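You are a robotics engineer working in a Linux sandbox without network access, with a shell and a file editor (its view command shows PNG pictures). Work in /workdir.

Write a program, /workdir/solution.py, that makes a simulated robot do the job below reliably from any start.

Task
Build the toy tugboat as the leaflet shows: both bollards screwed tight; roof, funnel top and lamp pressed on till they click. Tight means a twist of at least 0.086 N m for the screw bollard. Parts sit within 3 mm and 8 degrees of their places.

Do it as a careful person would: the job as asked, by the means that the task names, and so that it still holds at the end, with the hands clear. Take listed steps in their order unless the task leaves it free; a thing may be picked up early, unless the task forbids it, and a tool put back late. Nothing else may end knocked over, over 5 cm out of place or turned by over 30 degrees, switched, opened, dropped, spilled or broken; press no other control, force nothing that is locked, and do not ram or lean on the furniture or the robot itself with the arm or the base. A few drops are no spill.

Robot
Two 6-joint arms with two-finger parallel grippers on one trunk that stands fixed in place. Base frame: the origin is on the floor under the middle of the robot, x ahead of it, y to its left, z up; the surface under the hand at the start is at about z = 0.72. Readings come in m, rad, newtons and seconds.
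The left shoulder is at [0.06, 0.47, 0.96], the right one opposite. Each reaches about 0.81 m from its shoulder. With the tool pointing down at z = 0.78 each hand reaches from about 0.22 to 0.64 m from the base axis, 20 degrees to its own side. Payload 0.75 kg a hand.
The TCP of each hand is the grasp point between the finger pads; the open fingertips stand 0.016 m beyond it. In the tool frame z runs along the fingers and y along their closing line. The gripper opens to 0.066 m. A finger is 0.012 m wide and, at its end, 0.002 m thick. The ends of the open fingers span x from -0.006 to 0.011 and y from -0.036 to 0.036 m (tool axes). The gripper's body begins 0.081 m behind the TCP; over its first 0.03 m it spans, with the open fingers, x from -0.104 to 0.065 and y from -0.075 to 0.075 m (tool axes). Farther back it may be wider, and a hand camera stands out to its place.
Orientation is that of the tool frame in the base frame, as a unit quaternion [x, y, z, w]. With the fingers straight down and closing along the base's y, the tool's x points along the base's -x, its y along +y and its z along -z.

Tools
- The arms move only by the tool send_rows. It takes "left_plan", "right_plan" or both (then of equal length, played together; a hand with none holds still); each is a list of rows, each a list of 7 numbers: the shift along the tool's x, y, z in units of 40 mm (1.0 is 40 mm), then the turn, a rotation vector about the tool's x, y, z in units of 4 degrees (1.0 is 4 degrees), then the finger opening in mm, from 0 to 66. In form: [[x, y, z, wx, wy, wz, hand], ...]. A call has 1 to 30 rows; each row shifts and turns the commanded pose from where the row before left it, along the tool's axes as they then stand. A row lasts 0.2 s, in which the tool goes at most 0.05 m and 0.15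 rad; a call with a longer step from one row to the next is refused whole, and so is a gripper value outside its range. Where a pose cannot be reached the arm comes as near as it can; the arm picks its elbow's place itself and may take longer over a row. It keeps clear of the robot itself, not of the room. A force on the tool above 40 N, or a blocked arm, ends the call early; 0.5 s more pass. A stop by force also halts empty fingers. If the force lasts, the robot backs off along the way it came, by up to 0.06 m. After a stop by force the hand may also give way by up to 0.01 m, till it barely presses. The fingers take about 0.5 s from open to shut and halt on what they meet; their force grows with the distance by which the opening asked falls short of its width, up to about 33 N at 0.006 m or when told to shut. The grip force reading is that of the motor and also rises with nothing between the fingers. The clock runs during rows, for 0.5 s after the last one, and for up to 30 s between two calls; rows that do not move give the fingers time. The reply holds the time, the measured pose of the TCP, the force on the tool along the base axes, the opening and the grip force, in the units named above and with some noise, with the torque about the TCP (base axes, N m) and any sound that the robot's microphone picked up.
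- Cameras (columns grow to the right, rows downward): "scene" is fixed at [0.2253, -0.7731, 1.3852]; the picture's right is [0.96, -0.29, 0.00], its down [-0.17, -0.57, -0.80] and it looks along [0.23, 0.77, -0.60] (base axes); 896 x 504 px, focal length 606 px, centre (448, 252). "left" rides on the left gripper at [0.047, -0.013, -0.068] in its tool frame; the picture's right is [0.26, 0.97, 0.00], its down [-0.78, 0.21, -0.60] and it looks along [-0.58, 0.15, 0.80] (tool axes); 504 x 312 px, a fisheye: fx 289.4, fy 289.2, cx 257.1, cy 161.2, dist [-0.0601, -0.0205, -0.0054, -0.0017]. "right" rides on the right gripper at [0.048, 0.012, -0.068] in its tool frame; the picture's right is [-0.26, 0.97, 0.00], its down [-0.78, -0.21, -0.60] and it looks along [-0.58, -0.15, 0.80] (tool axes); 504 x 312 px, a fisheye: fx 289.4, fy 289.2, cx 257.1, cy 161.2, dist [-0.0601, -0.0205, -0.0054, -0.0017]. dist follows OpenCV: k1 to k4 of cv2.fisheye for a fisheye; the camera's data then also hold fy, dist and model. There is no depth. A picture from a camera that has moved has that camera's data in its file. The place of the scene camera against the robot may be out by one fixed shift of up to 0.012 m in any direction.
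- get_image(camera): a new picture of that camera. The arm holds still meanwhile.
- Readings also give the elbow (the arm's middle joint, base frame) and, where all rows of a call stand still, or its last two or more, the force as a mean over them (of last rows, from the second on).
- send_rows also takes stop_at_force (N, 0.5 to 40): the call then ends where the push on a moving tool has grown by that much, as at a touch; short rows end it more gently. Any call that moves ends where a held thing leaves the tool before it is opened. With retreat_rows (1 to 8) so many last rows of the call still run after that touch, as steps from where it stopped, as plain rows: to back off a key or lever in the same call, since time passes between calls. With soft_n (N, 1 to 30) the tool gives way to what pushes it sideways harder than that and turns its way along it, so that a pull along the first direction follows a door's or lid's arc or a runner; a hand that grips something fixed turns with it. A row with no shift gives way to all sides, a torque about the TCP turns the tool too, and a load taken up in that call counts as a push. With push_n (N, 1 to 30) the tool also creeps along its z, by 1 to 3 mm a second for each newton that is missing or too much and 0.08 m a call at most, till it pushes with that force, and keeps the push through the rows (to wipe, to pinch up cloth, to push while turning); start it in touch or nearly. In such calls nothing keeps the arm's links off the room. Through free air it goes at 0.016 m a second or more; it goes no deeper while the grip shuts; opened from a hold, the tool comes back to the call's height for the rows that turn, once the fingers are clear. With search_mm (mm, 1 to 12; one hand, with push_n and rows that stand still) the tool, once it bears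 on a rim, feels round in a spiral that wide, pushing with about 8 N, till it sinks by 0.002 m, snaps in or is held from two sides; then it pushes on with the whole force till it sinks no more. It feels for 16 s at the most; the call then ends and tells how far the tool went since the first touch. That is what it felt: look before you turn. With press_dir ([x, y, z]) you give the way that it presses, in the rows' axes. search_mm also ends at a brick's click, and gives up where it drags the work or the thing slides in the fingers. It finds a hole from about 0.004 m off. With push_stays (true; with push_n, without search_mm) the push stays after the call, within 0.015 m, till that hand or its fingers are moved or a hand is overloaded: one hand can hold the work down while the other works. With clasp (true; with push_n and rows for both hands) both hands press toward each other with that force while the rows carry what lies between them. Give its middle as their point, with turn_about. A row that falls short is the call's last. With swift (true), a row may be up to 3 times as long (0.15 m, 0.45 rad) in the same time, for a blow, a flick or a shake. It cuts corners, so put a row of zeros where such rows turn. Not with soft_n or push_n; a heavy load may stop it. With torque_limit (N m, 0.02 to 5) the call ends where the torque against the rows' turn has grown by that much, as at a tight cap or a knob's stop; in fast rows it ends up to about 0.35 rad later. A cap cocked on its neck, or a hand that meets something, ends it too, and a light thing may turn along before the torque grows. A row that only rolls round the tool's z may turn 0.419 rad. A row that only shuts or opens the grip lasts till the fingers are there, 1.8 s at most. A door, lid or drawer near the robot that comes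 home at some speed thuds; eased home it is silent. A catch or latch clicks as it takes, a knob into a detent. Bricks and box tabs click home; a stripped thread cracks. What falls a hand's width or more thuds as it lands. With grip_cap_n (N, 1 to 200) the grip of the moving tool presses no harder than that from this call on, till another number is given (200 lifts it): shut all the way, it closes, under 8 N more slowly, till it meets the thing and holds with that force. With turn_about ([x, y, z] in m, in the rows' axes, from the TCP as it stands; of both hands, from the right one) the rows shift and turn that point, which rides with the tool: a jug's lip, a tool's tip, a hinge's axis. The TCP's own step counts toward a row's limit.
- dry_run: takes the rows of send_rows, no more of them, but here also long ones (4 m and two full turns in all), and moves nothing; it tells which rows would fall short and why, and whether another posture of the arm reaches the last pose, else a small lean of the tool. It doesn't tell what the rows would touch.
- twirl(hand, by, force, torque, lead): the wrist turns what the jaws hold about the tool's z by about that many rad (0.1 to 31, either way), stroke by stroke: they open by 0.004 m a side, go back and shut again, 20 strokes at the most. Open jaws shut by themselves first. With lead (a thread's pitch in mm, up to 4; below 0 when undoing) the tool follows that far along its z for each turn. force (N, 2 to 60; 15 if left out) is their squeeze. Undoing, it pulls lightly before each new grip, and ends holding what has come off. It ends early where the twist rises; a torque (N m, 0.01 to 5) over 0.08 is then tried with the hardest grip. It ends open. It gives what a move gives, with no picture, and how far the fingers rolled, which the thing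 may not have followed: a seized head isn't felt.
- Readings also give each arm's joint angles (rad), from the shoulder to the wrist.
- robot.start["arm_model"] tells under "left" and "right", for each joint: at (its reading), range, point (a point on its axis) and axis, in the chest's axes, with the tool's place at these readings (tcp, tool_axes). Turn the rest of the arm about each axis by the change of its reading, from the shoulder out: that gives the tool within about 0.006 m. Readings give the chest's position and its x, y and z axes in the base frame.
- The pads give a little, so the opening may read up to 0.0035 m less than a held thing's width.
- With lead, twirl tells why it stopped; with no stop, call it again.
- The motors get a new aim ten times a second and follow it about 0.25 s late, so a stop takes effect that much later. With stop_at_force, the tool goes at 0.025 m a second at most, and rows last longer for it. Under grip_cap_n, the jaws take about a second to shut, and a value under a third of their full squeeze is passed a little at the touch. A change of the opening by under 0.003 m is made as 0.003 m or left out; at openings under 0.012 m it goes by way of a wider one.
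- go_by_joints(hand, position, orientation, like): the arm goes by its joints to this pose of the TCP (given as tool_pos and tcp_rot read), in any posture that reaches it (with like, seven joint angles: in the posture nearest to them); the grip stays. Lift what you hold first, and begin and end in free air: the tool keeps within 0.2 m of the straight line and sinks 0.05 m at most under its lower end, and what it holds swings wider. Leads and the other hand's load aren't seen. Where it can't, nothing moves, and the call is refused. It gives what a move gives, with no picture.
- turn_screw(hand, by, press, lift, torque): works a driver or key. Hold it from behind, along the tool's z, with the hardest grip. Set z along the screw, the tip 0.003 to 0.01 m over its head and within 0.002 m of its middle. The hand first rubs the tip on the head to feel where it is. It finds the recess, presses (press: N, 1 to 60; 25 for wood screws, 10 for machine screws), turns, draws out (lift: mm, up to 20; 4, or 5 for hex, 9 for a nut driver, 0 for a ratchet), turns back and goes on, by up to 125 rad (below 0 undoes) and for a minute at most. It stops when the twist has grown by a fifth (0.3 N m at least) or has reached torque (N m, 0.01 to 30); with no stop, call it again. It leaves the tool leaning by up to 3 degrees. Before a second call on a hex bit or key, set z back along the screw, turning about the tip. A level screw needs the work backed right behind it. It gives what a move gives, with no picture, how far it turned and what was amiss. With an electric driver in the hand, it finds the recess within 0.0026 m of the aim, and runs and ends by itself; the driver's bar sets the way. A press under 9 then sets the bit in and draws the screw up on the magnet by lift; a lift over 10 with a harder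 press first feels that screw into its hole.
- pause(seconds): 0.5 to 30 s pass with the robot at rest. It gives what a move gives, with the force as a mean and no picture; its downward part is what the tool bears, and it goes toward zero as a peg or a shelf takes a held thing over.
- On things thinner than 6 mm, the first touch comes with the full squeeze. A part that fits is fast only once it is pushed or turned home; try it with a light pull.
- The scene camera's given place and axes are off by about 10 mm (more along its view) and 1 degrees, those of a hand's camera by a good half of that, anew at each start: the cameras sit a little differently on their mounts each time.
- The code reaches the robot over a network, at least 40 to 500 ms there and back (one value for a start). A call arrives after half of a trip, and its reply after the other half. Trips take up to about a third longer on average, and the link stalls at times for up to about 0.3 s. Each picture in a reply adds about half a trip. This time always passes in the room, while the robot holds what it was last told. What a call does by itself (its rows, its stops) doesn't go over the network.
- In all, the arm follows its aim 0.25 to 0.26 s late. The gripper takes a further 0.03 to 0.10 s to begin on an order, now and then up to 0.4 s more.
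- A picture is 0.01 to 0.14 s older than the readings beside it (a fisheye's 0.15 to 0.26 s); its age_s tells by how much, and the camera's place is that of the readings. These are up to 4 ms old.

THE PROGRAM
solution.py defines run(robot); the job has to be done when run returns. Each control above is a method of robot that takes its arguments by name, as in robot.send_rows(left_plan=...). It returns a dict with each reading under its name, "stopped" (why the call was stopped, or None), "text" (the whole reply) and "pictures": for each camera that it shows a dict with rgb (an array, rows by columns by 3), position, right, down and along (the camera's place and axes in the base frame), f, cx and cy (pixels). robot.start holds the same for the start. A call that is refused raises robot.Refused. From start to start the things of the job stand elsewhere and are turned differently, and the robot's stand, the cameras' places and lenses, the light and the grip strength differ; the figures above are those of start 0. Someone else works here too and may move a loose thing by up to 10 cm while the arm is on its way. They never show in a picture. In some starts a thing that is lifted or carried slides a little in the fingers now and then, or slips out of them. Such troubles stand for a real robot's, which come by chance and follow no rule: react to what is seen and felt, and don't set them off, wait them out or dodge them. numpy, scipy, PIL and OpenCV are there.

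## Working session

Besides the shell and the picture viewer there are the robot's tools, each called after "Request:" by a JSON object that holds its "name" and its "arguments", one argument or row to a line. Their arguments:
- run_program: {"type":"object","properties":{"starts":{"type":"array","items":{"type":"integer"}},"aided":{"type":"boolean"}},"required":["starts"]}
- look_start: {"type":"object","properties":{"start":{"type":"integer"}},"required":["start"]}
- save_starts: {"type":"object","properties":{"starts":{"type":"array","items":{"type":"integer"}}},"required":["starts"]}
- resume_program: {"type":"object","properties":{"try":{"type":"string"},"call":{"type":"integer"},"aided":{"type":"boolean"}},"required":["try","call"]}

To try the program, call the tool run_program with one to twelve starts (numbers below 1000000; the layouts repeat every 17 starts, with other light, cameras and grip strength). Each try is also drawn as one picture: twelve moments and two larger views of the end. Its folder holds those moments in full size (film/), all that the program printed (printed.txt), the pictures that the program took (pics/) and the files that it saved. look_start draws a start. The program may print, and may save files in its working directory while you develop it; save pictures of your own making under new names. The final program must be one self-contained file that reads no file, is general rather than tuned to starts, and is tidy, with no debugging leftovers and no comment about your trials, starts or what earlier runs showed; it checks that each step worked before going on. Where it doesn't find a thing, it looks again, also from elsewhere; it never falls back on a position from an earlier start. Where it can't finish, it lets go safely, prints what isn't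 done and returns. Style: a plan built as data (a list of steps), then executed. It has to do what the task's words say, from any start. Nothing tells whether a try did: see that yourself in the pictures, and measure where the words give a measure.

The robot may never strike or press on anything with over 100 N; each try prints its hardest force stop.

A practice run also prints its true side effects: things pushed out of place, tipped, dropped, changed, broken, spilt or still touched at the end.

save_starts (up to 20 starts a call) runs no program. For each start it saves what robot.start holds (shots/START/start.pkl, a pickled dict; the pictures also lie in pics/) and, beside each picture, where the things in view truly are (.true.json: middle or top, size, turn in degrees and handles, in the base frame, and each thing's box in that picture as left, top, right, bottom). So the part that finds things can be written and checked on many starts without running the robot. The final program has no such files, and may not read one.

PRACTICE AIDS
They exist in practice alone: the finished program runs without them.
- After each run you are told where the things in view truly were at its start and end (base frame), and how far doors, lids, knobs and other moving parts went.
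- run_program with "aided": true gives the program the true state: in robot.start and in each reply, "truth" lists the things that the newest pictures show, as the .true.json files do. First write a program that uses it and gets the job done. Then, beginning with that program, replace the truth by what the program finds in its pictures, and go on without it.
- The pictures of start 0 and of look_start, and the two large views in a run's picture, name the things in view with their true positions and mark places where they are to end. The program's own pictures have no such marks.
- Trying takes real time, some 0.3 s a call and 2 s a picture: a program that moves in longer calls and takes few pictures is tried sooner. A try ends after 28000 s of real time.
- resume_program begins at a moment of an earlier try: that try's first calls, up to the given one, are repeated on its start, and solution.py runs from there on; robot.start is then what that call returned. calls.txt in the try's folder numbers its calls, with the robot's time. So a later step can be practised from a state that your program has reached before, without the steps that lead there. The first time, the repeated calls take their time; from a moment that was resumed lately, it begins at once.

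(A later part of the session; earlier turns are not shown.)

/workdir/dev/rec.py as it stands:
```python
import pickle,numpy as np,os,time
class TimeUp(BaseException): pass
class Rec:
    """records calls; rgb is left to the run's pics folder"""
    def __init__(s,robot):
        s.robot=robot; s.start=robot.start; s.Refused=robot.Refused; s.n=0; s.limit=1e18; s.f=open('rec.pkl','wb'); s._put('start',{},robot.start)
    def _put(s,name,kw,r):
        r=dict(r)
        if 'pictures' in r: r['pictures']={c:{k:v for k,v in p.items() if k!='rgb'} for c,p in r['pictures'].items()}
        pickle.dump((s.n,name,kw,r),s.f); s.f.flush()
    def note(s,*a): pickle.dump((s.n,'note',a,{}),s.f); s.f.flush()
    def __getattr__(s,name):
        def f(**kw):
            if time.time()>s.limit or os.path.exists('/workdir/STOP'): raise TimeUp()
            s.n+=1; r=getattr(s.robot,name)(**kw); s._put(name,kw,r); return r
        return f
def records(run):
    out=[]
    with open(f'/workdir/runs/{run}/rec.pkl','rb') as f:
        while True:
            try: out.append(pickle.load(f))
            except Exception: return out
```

```bash
cd /workdir; ls runs | tail -12; cat src/parts.py | head -215; for s in 6; do grep -n "stroke\|screw\|setback" runs/027_start$s/log.txt | head -50; done
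```

```text
026_start4
026_start7
026_start8
026_start9
027_start1
027_start12
027_start13
027_start15
027_start16
027_start5
027_start6
027_start7
from arm import *
# ---------------------------------------------------------------- the kit (millimetres; x points to the bow)

BOARD_TOP, TABLE_TOP = 0.728, 0.7205
QUARTER = np.pi / 2
ROUND = 24
PAD = np.array([3.6, 0.0, 12.9]) * MM
TILTS = np.radians([*range(-130, -60, 10), *range(-60, 61, 5), *range(70, 131, 10)])


def spot(x=0.0, y=0.0, z=0.0, rot=None):
    return frame((x, y, z), rot)


def mirrored(half):
    return np.array([(x, -y) for x, y in half] + list(half[::-1]))


def oblong(length, width):
    return mirrored([(-length, width), (length, width)])


def polygon(radius, sides=20):
    angles = (np.arange(sides) + 0.5) * 2 * np.pi / sides
    return radius * np.column_stack([np.cos(angles), np.sin(angles)])


def level(outline, z):
    return np.column_stack([outline, np.full(len(outline), z)])


def inset(outline, by):
    inward = unit(np.roll(outline, -1, 0) - outline)[:, ::-1] * (-1, 1)
    before = np.roll(inward, 1, 0)
    return outline + by * (inward + before) / (1 + (inward * before).sum(1))[:, None]


def wall(quarter, out, along=0.0, z=0.0):
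    """A frame on an upright wall that faces so many quarter turns from the bow."""
    return frame(rot=rot_z(quarter * QUARTER)) @ spot(out, along, z, np.array([[0, 0, 1.0], [1, 0, 0], [0, 1, 0]]))


STUDS, HOLES, POCKETS = (-109.5, 104.0), (-109.0, 105.0), (-45.6, 19.3)
RIM, FLOOR, DECK, CABIN, HOUSE, ROOF, RING = 43.4, 18.2, 5.9, 35.3, 30.1, 10.6, 13.6
POST, CUP, PEG, FORK = -26.1, (71.1, 29.0), (-75.8, 35.2), (-165.6, 0.0, 35.6)


def hull_shape():
    rim = mirrored([(-135.3, 48.1), (-117.0, 57.3), (26.8, 57.3), (63.1, 52.9), (93.2, 43.1), (118.2, 26.5), (133.5, 7.4)])
    shape = Shape().loft([level(rim * (0.894, 0.786), 0), level(rim, RIM), level(inset(rim, 4.2), RIM),
                          level(inset(rim, 7.1), FLOOR)], "red")
    for x in STUDS:
        shape.turned([(6.9, FLOOR), (6.9, 43.8)], "red", spot(x))
        shape.turned([(4.0, 43.8), (4.0, 62.0), (3.0, 63.9)], "white", spot(x))
    for x in POCKETS:
        walls = ((17.7, FLOOR), (17.7, 22.6), (14.8, 22.6), (14.8, FLOOR))
        shape.loft([level(oblong(half, half) + (x, 0), z) for half, z in walls], "red", (False, False))
    for y in ((-31.4, -23.7), (23.7, 31.4)):
        shape.box((-177.4, -130.3), y, (22.0, 32.1), "red")
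        shape.box((-177.4, -169.9), y, (32.1, 42.3), "red").box((-161.3, -153.8), y, (32.1, 42.3), "red")
    return shape


def deck_shape():
    rim = mirrored([(-135.1, 48.2), (-119.2, 57.7), (27.9, 57.7), (64.8, 53.1), (95.1, 43.0), (120.0, 26.0), (135.1, 7.0)])
    shape = Shape().prism(rim, 0, DECK, "tan").box((-45.0, 45.3), (-23.1, 23.1), (DECK, 18.5), "tan")
    for x in HOLES:
        shape.patch(polygon(4.56), spot(x, 0, DECK), "hole")
    for side in (-1, 1):
        shape.turned([(6.87, DECK), (6.87, 17.0)], "tan", spot(PEG[0], side * PEG[1]))
        shape.tube(10.46, 13.45, DECK, 12.3, "tan", spot(CUP[0], side * CUP[1]))
    return shape


def cabin_shape():
    shape = Shape().loft([level(oblong(49.85, 27.85), z) for z in (0, 14.4, CABIN)], ["blue", "white"])
    shape.box((10.8, 43.1), (-19.1, 19.1), (CABIN, 42.5), "white")
    shape.turned([(5.75, CABIN), (5.75, 77.6), (4.5, 77.6), (4.5, 85.3), (3.0, 86.8)], "white", spot(POST))
    for quarter in (1, 3):
        for along in (-33.9, -11.3, 11.3, 33.9):
            shape.patch(polygon(5.87), wall(quarter, 27.85, along, 24.85), "glass")
    return shape


def house_shape():
    shape = Shape().box((-21, 21), (-23.9, 23.9), (0, HOUSE), "yellow").box((-18.4, 18.4), (-21.35, 21.35), (HOUSE, 35.4), "yellow")
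    for quarter in range(4):
        out, middle, half = (23.9, 9.25, 7.57) if quarter % 2 else (21.0, 10.6, 8.65)
        for along in (-middle, middle):
            shape.patch(oblong(half, 6.05), wall(quarter, out, along, 21.9), "glass")
    return shape


def life_ring_shape():
    corners = ((12.8, 3.2), (12.8, 8.3), (11.2, 8.3), (11.2, 3.2))
    profile = [(r + 3.2 * np.sin(a), z - 3.2 * np.cos(a))
               for k, (r, z) in enumerate(corners) for a in (k + np.array([0, 0.5, 1])) * QUARTER]
    return Shape().turned(profile + profile[:1], "orange", caps=(False, False), smooth=True)


def lamp_shape():
    dome = [(7.27, 8.7)] + [(7.27 * np.cos(a), 13.1 + 7.3 * np.sin(a)) for a in np.linspace(0, 1.4, 6)]
    return Shape().turned([(7.1, 0), (7.1, 8.7)], "orange").turned(dome, "amber", smooth=True)


def wheel_shape():
    shape, axle = Shape(), spot(rot=rot_x(QUARTER))
    for low in (-22.6, 19.4):
        shape.prism(polygon(25.0, 8), low, low + 3.2, "yellow", axle)
    for low in (-32.8, 22.6):
        shape.turned([(3.5, low), (3.5, low + 10.2)], "white", axle)
    for k in range(4):
        shape.box((-24.5, 24.5), (-19.4, 19.4), (-1, 1), "yellow", spot(rot=rot_y((k + 0.5) * np.pi / 4)))
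    return shape


def finger_shape(side):
    """A finger in the tool's frame, with the hand shut."""
    rings = []
    for z, front in ((-81, 19.2), (-59, 19.1), (-57, 23.6), (-54, 25.8), (-51, 27.0), (-48, 27.1), (-45, 26.4),
                     (-42, 24.2), (-38, 19.3), (15.88, 8.55)):
        back = 15.8 - z
        low, inner, outer = -1.36 - 0.358 * min(back, 68), 0.1 * min(back, 73) - 0.05, 1.81 + 0.442 * back if z > -40 else 27.07
        near, far = sorted((side * inner, side * outer))
        rings.append(np.array([(low, near, z), (front, near, z), (front, far, z), (low, far, z)]))
    return Shape().loft(rings, "finger").done()


FINGERS = {side: finger_shape(side) for side in (-1, 1)}


class Pinch:
    """Where a part may be held: the point between the pads, the width there, and the headings of the closing line.

    Without headings the part is held end to end."""

    def __init__(self, point, width, headings=(0,), toll=0.0):
        self.point, self.width, self.toll = np.array(point) * MM, width * MM, toll
        turns = [tool_turn(yaw, tilt) for yaw in np.radians(headings) for tilt in TILTS] or [rot_x(QUARTER), rot_x(-QUARTER)]
        self.tools = [frame(self.point, turn if len(headings) else turn @ tool_turn(0, 0)) @ frame(-PAD) for turn in turns]


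class Kind:
    """A sort of part: its shape, how often it repeats in a turn, its pinches and the ways it can lie."""

    def __init__(self, name, shape, repeats=1, pinches=(), tumbles=(), flips=False, rolls=False, hollow=0.0):
        self.name, self.shape, self.repeats, self.pinches, self.hollow = name, shape.done(), repeats, pinches, hollow * MM
        self.turns_that_count = np.array([1, not rolls, repeats != ROUND])
        self.twins = [frame(rot=rot_z(k * 2 * np.pi / repeats)) for k in range(repeats)]
        if flips:
            self.twins += [twin @ frame(UP * self.shape.high[2], rot_x(np.pi)) for twin in self.twins]
        self.rests = [frame(-UP * (self.shape.vertices @ turn[2]).min(), turn) for turn in (np.eye(3), *tumbles)]


class Part:
    def __init__(self, kind, pose):
        self.kind, self.shape, self.pose, self.fitted = kind, kind.shape, pose, False

    @property
    def middle(self):
        return carry(self.pose, self.shape.middle)

    @property
    def top(self):
        return carry(self.pose, self.shape.vertices)[:, 2].max()

    @property
    def upright(self):
        return min(lean(self.pose @ twin) for twin in self.kind.twins) < 0.4

    def misfit(self, seat):
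        """How far the part is beside and above a seat, and by what angle it is turned from it."""
        miss = self.middle - carry(seat, self.shape.middle)
        turns = [vector_of((inverse(seat @ twin) @ self.pose)[:3, :3]) for twin in self.kind.twins]
        return np.hypot(*miss[:2]), miss[2], np.linalg.norm(min(turns, key=np.linalg.norm) * self.kind.turns_that_count)


ON_SIDE, ON_EDGE, OVER = rot_y(QUARTER), rot_x(QUARTER), rot_y(np.pi)
ANY_WAY = range(0, 360, 15)

BOARD = Kind("board", Shape().box((-349.2, 349.2), (-179.1, 179.1), (-7.6, 0), "teal"), 2)
HULL = Kind("hull", hull_shape())
DECK_PLATE = Kind("deck", deck_shape(), 1, [Pinch((x, 0, 13), 46.2, (0, 180), toll) for x, toll in ((-6, 0), (-28, 3), (16, 3), (30, 6))])
WEIGHT = Kind("ballast weight", Shape().box((-13.85, 13.85), (-13.85, 13.85), (0, 19.3), "steel"), 4,
              [Pinch((0, 0, 13.5), 27.7)], [ON_SIDE], True)
BOLLARD = Kind("bollard", Shape().turned([(8.5, 0), (8.5, 7.45), (12.57, 7.45), (12.57, 17.8), (8.6, 19), (2, 20)], "black"),
               ROUND, [Pinch((0, 0, 12.8), 25.1)], [ON_SIDE, OVER])
BARREL = Kind("barrel", Shape().turned([(9.7, z) for z in (0, 7.3, 9.9, 17.6, 20.2, 27.5)],
                                       ["brown", "hoop", "brown", "hoop", "brown"]),
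              ROUND, [Pinch((0, 0, 17), 19.4)], [ON_SIDE], True)
LIFE_RING = Kind("life ring", life_ring_shape(), ROUND, [Pinch((0, 0, 7.5), 32.0)], [], True, hollow=8.0)
CABIN_BOX = Kind("cabin", cabin_shape(), 1, [Pinch((0, 0, 24), 55.7, (0, 180)), Pinch((POST, 0, 56), 11.5, ANY_WAY, 3.0)],
                 [ON_EDGE, ON_EDGE.T])
RED_RING, WHITE_RING = (Kind(f"{paint} funnel ring", Shape().tube(6.5, 14.8, 0, RING, paint), ROUND,
                             [Pinch((0, 0, 8.5), 29.6)], [ON_SIDE], True, hollow=6.5) for paint in ("red", "white"))
FUNNEL_TOP = Kind("funnel top", Shape().turned([(15.77, 0), (15.77, 16.6), (12.5, 16.6), (12.5, 12.4)], "black"),
                  ROUND, [Pinch((0, 0, 9), 31.5)], [ON_SIDE, OVER], hollow=12.5)
WHEELHOUSE = Kind("wheelhouse", house_shape(), 2, [Pinch((0, 0, 21), 47.8), Pinch((0, 0, 21), 42.0, (90,))], [ON_SIDE, ON_EDGE, OVER])
ROOF_PLATE = Kind("roof", Shape().box((-22.8, 22.8), (-25.75, 25.75), (0, ROOF), "blue").tube(7.3, 10.6, ROOF, 22.3, "blue"), 2,
                  [Pinch((0, 0, 7.5), 51.5), Pinch((0, 0, 7.5), 45.6, (90,)), Pinch((0, 0, 17.5), 21.2, ANY_WAY[:12], 3.0)],
                  [OVER, ON_SIDE, ON_EDGE])
MAST = Kind("mast", Shape().turned([(7, 0), (7, 26), (3.64, 26), (3.64, 57.2), (2.24, 57.2), (2.24, 65.2), (1, 66.7)], "white"),
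            ROUND, [Pinch((0, 0, 19.5), 14.0)], [ON_SIDE])
PENNANT = Kind("pennant", Shape().tube(4.15, 7, 0, 17.6, "green").prism([(6.5, 0.3), (31.7, 9), (6.5, 17.5)], -1, 1, "green",
                                                                      spot(rot=ON_EDGE)),
               1, [Pinch((0, 0, 9.5), 14.0, (0, 180)), Pinch((0, 0, 9.5), 14.0, (-30, -15, 15, 30, 150, 165, 195, 210), 1.0),
                   Pinch((0, 0, 13.5), 14.0, (-45, -30, 0, 30, 45, 135, 150, 180, 210, 225), 3.0)],
               [rot_y(0.19) @ ON_EDGE], True)
LAMP = Kind("lamp", lamp_shape(), ROUND, [Pinch((0, 0, 9.5), 14.4), Pinch((0, 0, 10.2), 20.3, (), 4.0)], [ON_SIDE])
WHEEL = Kind("paddle wheel", wheel_shape(), 2, [Pinch((0, 0, 15), 45.2)], rolls=True)

KIT = [CABIN_BOX, WHEEL, WHEELHOUSE, ROOF_PLATE, WEIGHT, WEIGHT, FUNNEL_TOP, RED_RING, RED_RING, WHITE_RING, LIFE_RING,
       LIFE_RING, BARREL, BARREL, BOLLARD, BOLLARD, MAST, PENNANT, LAMP]
125: 154   screw left 32 5.00 [-0.3 -0.2 7.2 0.5 -0.5 -0.3] to go 36.21
131: 163     stroke 31 to go 33.11 [12.4] [1.2 -0.1] 24.30 [2.3 -1.6 -1.8]
133: 171     stroke 31 to go 30.01 [8.7] [1.0 -0.2] 24.30 [1.9 -2.1 -1.9]
134: 178     stroke 31 to go 26.91 [6.6] [2.2 -0.3] 24.30 [2.8 -1.1 -0.4]
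135: 185     stroke 31 to go 23.81 [6.0] [2.4 -0.0] 24.40 [1.8 -2.7 -0.8]
138: 194     stroke 31 to go 20.71 [2.9] [2.9 1.2] 24.40 [2.2 -1.8 -1.1]
141: 203     stroke 31 to go 17.61 [1.9] [3.6 1.9] 24.40 [0.6 -1.1 0.4]
143: 211     stroke 31 to go 14.51 [7.2] [3.3 0.8] 24.60 [-0.7 -0.8 0.2]
146: 220     stroke 31 to go 11.41 [5.7] [4.2 4.1] 24.30 [-4.4 1.0 4.2]
148: 228     stroke 31 to go 8.31 [7.2] [3.9 2.8] 24.60 [-4.6 1.2 3.1]
151: 237     stroke 31 to go 5.21 [8.7] [5.5 6.9] 23.90 [-8.0 3.3 7.1]
153: 244     stroke 20 to go 3.21 [3.3] [7.4 3.0] 24.40 [-5.3 1.6 4.1]
156: 251     stroke 1 to go 3.11 [2.9] [6.6 8.2] 24.80 [-9.4 3.6 0.4]
159: 258     stroke 3 to go 2.81 [-1.6] [6.0 5.1] 24.80 [-15.6 9.1 11.9]
162: 265     stroke 1 to go 2.71 [6.1] [8.5 9.8] 24.50 [-11.5 5.0 2.3]
165: 272     stroke 3 to go 2.41 [4.2] [4.8 1.9] 24.30 [-13.3 8.1 9.1]
168: 279     stroke 1 to go 2.31 [4.4] [10.3 7.8] 24.40 [-6.0 4.0 -2.0]
171: 286     stroke 3 to go 2.01 [0.4] [5.7 4.0] 24.40 [-15.5 9.1 10.3]
174: 293     stroke 1 to go 1.91 [2.9] [7.6 9.0] 24.30 [-10.2 5.2 1.3]
177: 300     stroke 3 to go 1.61 [-4.9] [6.0 3.4] 24.30 [-15.6 10.1 10.4]
180: 307     stroke 1 to go 1.51 [6.4] [9.3 7.5] 24.30 [-6.4 3.8 -1.7]
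183: 314     stroke 3 to go 1.21 [9.3] [4.6 3.3] 24.30 [-17.2 9.8 12.1]
186: 321     stroke 1 to go 1.11 [-1.8] [11.8 8.4] 24.60 [-4.3 2.7 -3.6]
189: 327 !! setback aft bollard the bollard did not come tight
190: 328 !! setback aft bollard the left arm was stopped: stopped in row 2 (left hand): the held thing left the tool; the commanded pose is now the measured one
285: 421 !! setback aft bollard the bollard did not go in
333: 466 !! setback fore bollard the bollard does not sit in its place
381: 532 !! setback fore bollard the bollard does not sit in its place
```

```bash
cd /workdir/dev; python3 aims.py 027_start6 154 225 | cut -c1-200
```

```text
155 l  6 daim    1.2   45.3   12.0   -0.1  -41.7 | dq    0.9   18.3   11.0    3.5  -51.0 | lag   -3.0   10.7    4.1    4.2   -3.8 | dp    4.5   -1.3  -12.9
156 l  5 daim   -0.0    0.0    0.0    1.7    5.5 | dq    0.3    8.2   -0.6   -1.4   17.4 | lag   -2.7   18.9    3.4    1.1    8.1 | dp   -3.8    2.2   -4.2
157 l  5 daim    0.0   -0.0    0.0    0.2   -9.2 | dq   -0.3    0.3   -0.2    0.9  -19.3 | lag   -3.1   19.1    3.2    1.8   -2.0 | dp    3.3   -2.0   -0.1
158 l  5 daim    0.0   18.7   -0.0    0.3   -8.7 | dq    1.0   18.8   -3.4   -2.3    0.5 | lag   -2.1   19.2   -0.2   -0.7    7.3 | dp   -1.4    1.0   -9.1
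159 l  5 daim    0.0    4.1    0.0    0.0   -4.8 | dq    0.0    2.2    2.6    4.3   -9.6 | lag   -2.0   17.3    2.3    3.5    2.5 | dp    1.1    0.3   -1.9
160 l  5 daim    0.0    2.9    0.0   -3.1   -1.1 | dq    0.0    3.5    0.3   -6.6    0.3 | lag   -2.0   17.9    2.7    0.0    3.8 | dp   -1.2   -0.7   -1.9
161 l  1 daim    0.0    0.0    0.0    0.0    0.0 | dq    0.0    0.1    0.1    1.7   -4.0 | lag   -2.0   17.9    2.8    1.7   -0.2 | dp    0.8   -0.1   -0.1
162 l 30 daim  -89.3  -32.1   28.0  190.6  -29.7 | dq  -82.7   -6.3   15.4  186.7  -18.9 | lag    4.5   43.7   -9.7   -2.1   10.7 | dp   -4.5   -9.3    0.9
163 l  1 daim   -0.0   -7.8   15.3    0.8  -16.0 | dq   -1.2   -4.9   10.0    4.6  -10.2 | lag    3.3   46.6  -15.1    1.7   16.5 | dp   -0.2    0.2   -0.0
164 l  2 daim    2.4   20.0  -19.6    0.5   12.0 | dq    0.5   -0.4   -0.8   -1.9    1.8 | lag    1.4   26.2    3.7   -0.7    6.3 | dp   -0.1   -0.0    0.4
165 l  1 daim    0.0    0.0    0.0    0.0    0.0 | dq   -0.2   -0.2   -7.2    3.8    4.0 | lag    1.2   26.0   -3.5    3.1   10.4 | dp    1.6   -0.4    2.2
166 l 30 daim   85.0   11.9  -44.6 -186.8   53.3 | dq   79.1   36.0  -61.9 -185.5   55.2 | lag   -4.7   50.1  -20.7    4.4   12.3 | dp    5.8    6.6   -4.2
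167 l  3 daim    2.2  -15.6   30.6   -5.9  -31.2 | dq    3.4  -19.1   40.7   -4.5  -39.6 | lag   -3.5   46.6  -10.6    5.8    3.9 | dp   -1.0    1.9   -1.0
168 l  5 daim    0.0   -0.0    0.0    2.8    7.1 | dq    3.5   -0.5   -0.5   -3.2   13.3 | lag   -0.0   46.1  -11.1   -0.3   10.1 | dp   -1.4    2.3    0.4
169 l  1 daim    0.0    0.0    0.0    0.0    0.0 | dq   -0.2   -0.0   -0.7    2.0   -1.0 | lag   -0.2   46.1  -11.8    1.7    9.1 | dp    0.5    0.0    0.2
170 l 30 daim  -89.5  -10.9   22.7  188.6  -26.6 | dq  -84.0   -8.5   18.0  182.7  -21.6 | lag    5.3   48.5  -16.5   -4.1   14.0 | dp   -5.2  -10.5    1.3
171 l  1 daim   -0.0   -7.8   15.3    0.8  -16.0 | dq   -0.9   -7.5   14.9    2.9  -15.0 | lag    4.4   48.7  -16.9   -1.9   15.1 | dp   -0.5    0.2   -0.0
172 l  2 daim    3.7   20.5  -19.4   -3.7   10.6 | dq    0.2   -1.1    2.2   -0.3   -2.6 | lag    0.9   27.1    4.7    1.4    1.9 | dp   -0.0   -0.0    0.0
173 l  1 daim    0.0    0.0    0.0    0.0    0.0 | dq    0.3    0.1   -0.7   -1.7    0.3 | lag    1.2   27.2    4.0   -0.3    2.2 | dp   -0.0   -0.2    0.1
174 l 30 daim   84.1   11.4  -44.8 -183.7   54.7 | dq   81.0   35.2  -69.0 -177.3   67.1 | lag   -1.9   51.0  -20.1    6.0   14.5 | dp    7.3    8.6   -1.6
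175 l  3 daim    2.2  -15.6   30.6   -5.9  -31.2 | dq    2.9  -20.2   38.2   -8.2  -33.8 | lag   -1.2   46.4  -12.6    3.7   12.0 | dp   -1.7    1.2    0.3
176 l  1 daim    0.0    0.0    0.0    0.0    0.0 | dq    0.9   -2.1    3.9   -3.8   -5.5 | lag   -0.3   44.3   -8.7   -0.1    6.5 | dp    0.1   -0.3    0.1
177 l 30 daim  -89.9   -9.5   22.5  192.6  -22.7 | dq  -82.7   -2.1    9.2  191.6  -12.2 | lag    6.9   51.6  -22.1   -1.0   16.9 | dp   -4.0   -8.6    0.4
178 l  1 daim   -0.0   -7.8   15.3    0.8  -16.0 | dq   -0.2   -5.0    9.7    1.0  -10.4 | lag    6.8   54.4  -27.6   -0.7   22.5 | dp   -0.2    0.1    0.0
179 l  2 daim    5.7   25.2  -28.2   -2.3   16.3 | dq    0.5   -0.7    1.2   -1.1   -1.2 | lag    1.6   28.6    1.8    0.6    4.9 | dp   -0.0    0.1   -0.0
180 l  1 daim    0.0    0.0    0.0    0.0    0.0 | dq    0.2    0.1   -2.2   -2.3    0.3 | lag    1.8   28.7   -0.5   -1.7    5.2 | dp    0.3   -0.6    0.5
181 l 30 daim   81.4    6.7  -36.0 -184.9   48.9 | dq   78.3   33.3  -64.2 -178.7   62.5 | lag   -1.3   55.3  -28.6    4.5   18.8 | dp    6.1    7.4   -1.9
182 l  3 daim    2.2  -15.6   30.6   -5.9  -31.2 | dq    2.6  -23.6   46.2   -6.8  -38.0 | lag   -0.9   47.3  -13.1    3.6   12.0 | dp   -2.6    1.9   -0.1
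183 l  1 daim    0.0    0.0    0.0    0.0    0.0 | dq    2.0   -0.6   -0.1   -5.2   -3.0 | lag    1.1   46.7  -13.2   -1.7    9.0 | dp    0.7   -0.3    0.4
184 l 30 daim  -89.2   -9.1   21.2  192.4  -21.4 | dq  -82.7   -1.1    5.8  190.7   -8.5 | lag    7.7   54.7  -28.6   -3.4   22.0 | dp   -4.0   -8.8    0.7
185 l  1 daim   -0.0   -7.8   15.3    0.8  -16.0 | dq   -0.7   -5.6   11.0    2.4  -11.5 | lag    7.0   56.8  -32.8   -1.8   26.5 | dp   -0.3    0.1   -0.0
186 l  2 daim    5.7   26.8  -32.2   -3.4   19.4 | dq    1.9    2.9   -7.4   -3.5    5.8 | lag    3.3   32.9   -8.0   -2.0   12.9 | dp    0.8   -0.0    0.4
187 l  1 daim    0.0    0.0    0.0    0.0    0.0 | dq    2.8    0.4   -7.3   -1.1    0.8 | lag    6.1   33.3  -15.4   -3.1   13.7 | dp    2.4   -0.1    1.8
188 l 30 daim   80.9    5.0  -32.0 -183.8   45.9 | dq   76.8   27.5  -46.7 -176.4   52.1 | lag    2.1   55.9  -30.1    4.3   19.9 | dp    3.8    8.5   -3.6
189 l  3 daim    2.2  -15.5   30.6   -5.9  -31.2 | dq    3.1  -16.8   29.4   -8.2  -26.9 | lag    3.0   54.6  -31.3    2.0   24.2 | dp   -0.9    0.8    0.9
190 l  5 daim   -0.0   -0.0    0.0   -4.9   12.2 | dq    1.3   -2.2    7.8   -5.3    6.8 | lag    4.2   52.4  -23.5    1.5   18.8 | dp   -3.1    1.5   -0.9
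191 l  5 daim    0.0   -0.0    0.0   -5.6   -3.4 | dq   -0.0   -0.2   -3.7   -8.1   -2.6 | lag    4.2   52.2  -27.2   -0.9   19.7 | dp    0.7   -2.2    1.2
192 l  1 daim    0.0    0.0    0.0    0.0    0.0 | dq    0.1   -0.0   -1.4   -1.3    1.7 | lag    4.3   52.2  -28.5   -2.2   21.4 | dp   -0.0   -0.2    0.4
193 l 30 daim  -88.7  -11.3   22.7  202.9  -32.1 | dq  -84.8   -3.0   10.7  202.2  -19.2 | lag    8.2   60.5  -40.5   -2.9   34.3 | dp   -2.7   -8.3    0.3
194 l  1 daim   -0.0   -7.8   15.3    0.8  -16.0 | dq   -0.9   -8.7   16.8    2.7  -17.3 | lag    7.3   59.5  -39.0   -0.9   33.0 | dp   -0.5    0.1    0.1
195 l  2 daim    5.1   27.6  -36.3   -2.1   23.9 | dq    2.0    4.4  -13.9   -4.9   11.9 | lag    4.2   36.3  -16.6   -3.8   21.0 | dp    1.2   -0.5    1.4
196 l  1 daim    0.0    0.0    0.0    0.0    0.0 | dq   -0.1    1.1  -17.5    3.1    9.6 | lag    4.1   37.3  -34.1   -0.6   30.6 | dp    3.1   -1.5    4.4
197 l 30 daim   79.6    4.2  -27.9 -184.5   41.4 | dq   79.5   28.0  -34.2 -180.8   34.3 | lag    4.0   61.2  -40.4    3.0   23.5 | dp    3.7    9.3   -7.5
198 l  3 daim    2.2  -15.5   30.6   -5.9  -31.2 | dq    2.7  -12.0   24.1   -4.2  -24.7 | lag    4.5   64.7  -46.8    4.7   30.0 | dp   -0.2    1.0   -0.2
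199 l  5 daim    0.0    0.0   -0.0   -6.1   21.9 | dq    2.6   -2.0    3.2   -8.0   25.0 | lag    7.1   62.7  -43.7    2.8   33.2 | dp   -4.9    2.8    0.3
200 l  5 daim   -0.0    0.0   -0.0   -7.6   -3.5 | dq    0.5   -1.4    0.8  -13.4  -10.7 | lag    7.6   61.3  -42.9   -2.9   26.0 | dp    0.7   -3.0    0.6
201 l  1 daim    0.0    0.0    0.0    0.0    0.0 | dq   -1.0   -1.5    1.4    1.9   -1.6 | lag    6.6   59.8  -41.5   -1.0   24.4 | dp   -0.0   -0.2    0.4
202 l 30 daim  -86.8   -7.5   19.8  205.5  -41.7 | dq  -83.7   -5.5   14.0  203.7  -22.6 | lag    9.7   61.9  -47.3   -2.8   43.5 | dp   -2.2   -7.6    0.7
203 l  1 daim   -0.0   -7.8   15.3    0.8  -16.0 | dq   -0.9  -13.8   27.1    3.0  -28.1 | lag    8.8   55.8  -35.5   -0.6   31.5 | dp   -0.8    0.2   -0.0
204 l  2 daim    5.6   23.9  -32.3   -2.1   20.4 | dq    1.3    4.7  -13.9   -5.1   13.4 | lag    4.4   36.6  -17.2   -3.6   24.5 | dp    0.7   -0.6    1.2
205 l  1 daim    0.0    0.0    0.0    0.0    0.0 | dq    3.4    0.3   -3.4    0.4   -6.6 | lag    7.8   36.9  -20.6   -3.1   17.9 | dp    2.9    0.2    0.8
206 l 30 daim   77.3    7.8  -31.8 -185.2   45.0 | dq   76.5   41.8  -68.1 -181.3   60.6 | lag    7.0   70.9  -56.9    0.8   33.6 | dp    5.6    6.3   -5.4
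207 l  3 daim    2.2  -15.5   30.6   -5.9  -31.2 | dq   -0.2  -21.7   43.0   -2.1  -41.8 | lag    4.6   64.7  -44.4    4.6   23.0 | dp   -1.6    0.5   -0.2
208 l  5 daim   -0.0    0.0   -0.0   -2.5   26.8 | dq    2.2   -2.5    2.9   -5.6   24.8 | lag    6.8   62.2  -41.6    1.4   21.0 | dp   -4.6    2.9    0.6
209 l  1 daim    0.0    0.0    0.0    0.0    0.0 | dq    0.3   -1.1   -0.7   -1.8   -0.7 | lag    7.2   61.1  -42.3   -0.4   20.3 | dp    0.4   -0.4    0.8
210 l 30 daim  -85.1  -10.7   18.6  194.9  -48.6 | dq  -84.3   -4.0   12.2  187.6  -24.6 | lag    8.0   67.8  -48.8   -7.7   44.3 | dp   -3.4  -10.8    0.4
211 l  1 daim   -0.0   -7.8   15.3    0.8  -16.0 | dq   -0.6   -7.4   14.2    2.3  -14.3 | lag    7.4   68.2  -49.9   -6.2   46.0 | dp   -0.4    0.2    0.1
212 l  2 daim    3.7   34.6  -46.6   -7.9   33.7 | dq    2.3    5.9  -19.3   -4.6   20.9 | lag    6.0   39.4  -22.6   -2.9   33.2 | dp    1.1   -0.0    2.1
213 l  1 daim    0.0    0.0    0.0    0.0    0.0 | dq    2.5    2.4  -13.6   -3.6    0.4 | lag    8.4   41.9  -36.2   -6.5   33.6 | dp    3.4   -1.6    2.4
214 l 30 daim   78.2   -2.9  -17.5 -179.8   31.6 | dq   78.6   28.1  -43.8 -168.4   32.3 | lag    8.8   72.8  -62.4    4.9   34.3 | dp    7.6    9.0   -4.6
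215 l  3 daim    2.2  -15.5   30.6   -5.9  -31.2 | dq    7.1  -11.5   23.6   -9.1  -20.6 | lag   13.8   76.8  -69.4    1.7   45.0 | dp    0.0    2.6   -0.3
216 l  5 daim    0.0    0.0    0.0  -15.2   35.7 | dq    0.2   -6.4   10.6  -17.8   24.0 | lag   14.0   70.5  -58.8   -0.8   33.3 | dp   -7.7    0.8    0.7
217 l  5 daim   -0.0    0.0    0.0   -5.2    4.1 | dq   -0.4   -1.3    3.9   -2.7   10.0 | lag   13.5   69.2  -54.9    1.7   39.3 | dp   -3.0    0.9   -0.3
218 l  1 daim    0.0    0.0    0.0    0.0    0.0 | dq   -1.1   -0.9   -2.3   -3.2   -5.5 | lag   12.5   68.3  -57.2   -1.5   33.7 | dp    1.1   -2.0    1.1
219 l 30 daim  -84.0   -7.5   18.6  213.3  -59.3 | dq  -87.0  -11.9   22.2  205.4  -41.7 | lag    9.5   63.9  -53.6   -9.5   51.3 | dp   -1.2   -9.8    1.6
220 l  1 daim   -0.0   -7.7   15.3    0.8  -16.0 | dq   -0.5   -6.2   12.6    1.5  -12.9 | lag    9.0   65.4  -56.3   -8.8   54.5 | dp   -0.4    0.1   -0.1
221 l  2 daim    3.4   31.8  -53.1  -10.0   42.1 | dq    2.7   13.7  -31.2   -3.2   29.6 | lag    8.3   47.3  -34.4   -2.0   42.0 | dp    2.0   -0.0    1.2
222 l  1 daim    0.0    0.0    0.0    0.0    0.0 | dq    0.1    0.1   -4.2   -0.3   -7.6 | lag    8.4   47.5  -38.6   -2.3   34.4 | dp    2.2   -1.7    1.1
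223 l 30 daim   74.5   -0.1  -11.0 -176.9   23.2 | dq   83.2   33.9  -52.5 -168.6   36.0 | lag   17.1   81.5  -80.1    6.0   47.2 | dp    9.7   10.6   -5.4
224 l  3 daim    2.2  -15.5   30.6   -5.9  -31.2 | dq    5.4  -21.6   42.1   -7.3  -37.6 | lag   20.4   75.4  -68.5    4.6   40.8 | dp   -0.9    2.5   -0.0
225 l  5 daim    0.0   -0.0    0.0  -22.5   38.9 | dq   -2.9   -1.4    0.6  -28.4   40.7 | lag   17.4   74.0  -68.0   -1.4   42.7 | dp  -10.5   -1.9    0.9
[ 0.75  0.97  0.8   0.06  1.14 -0.07]
```

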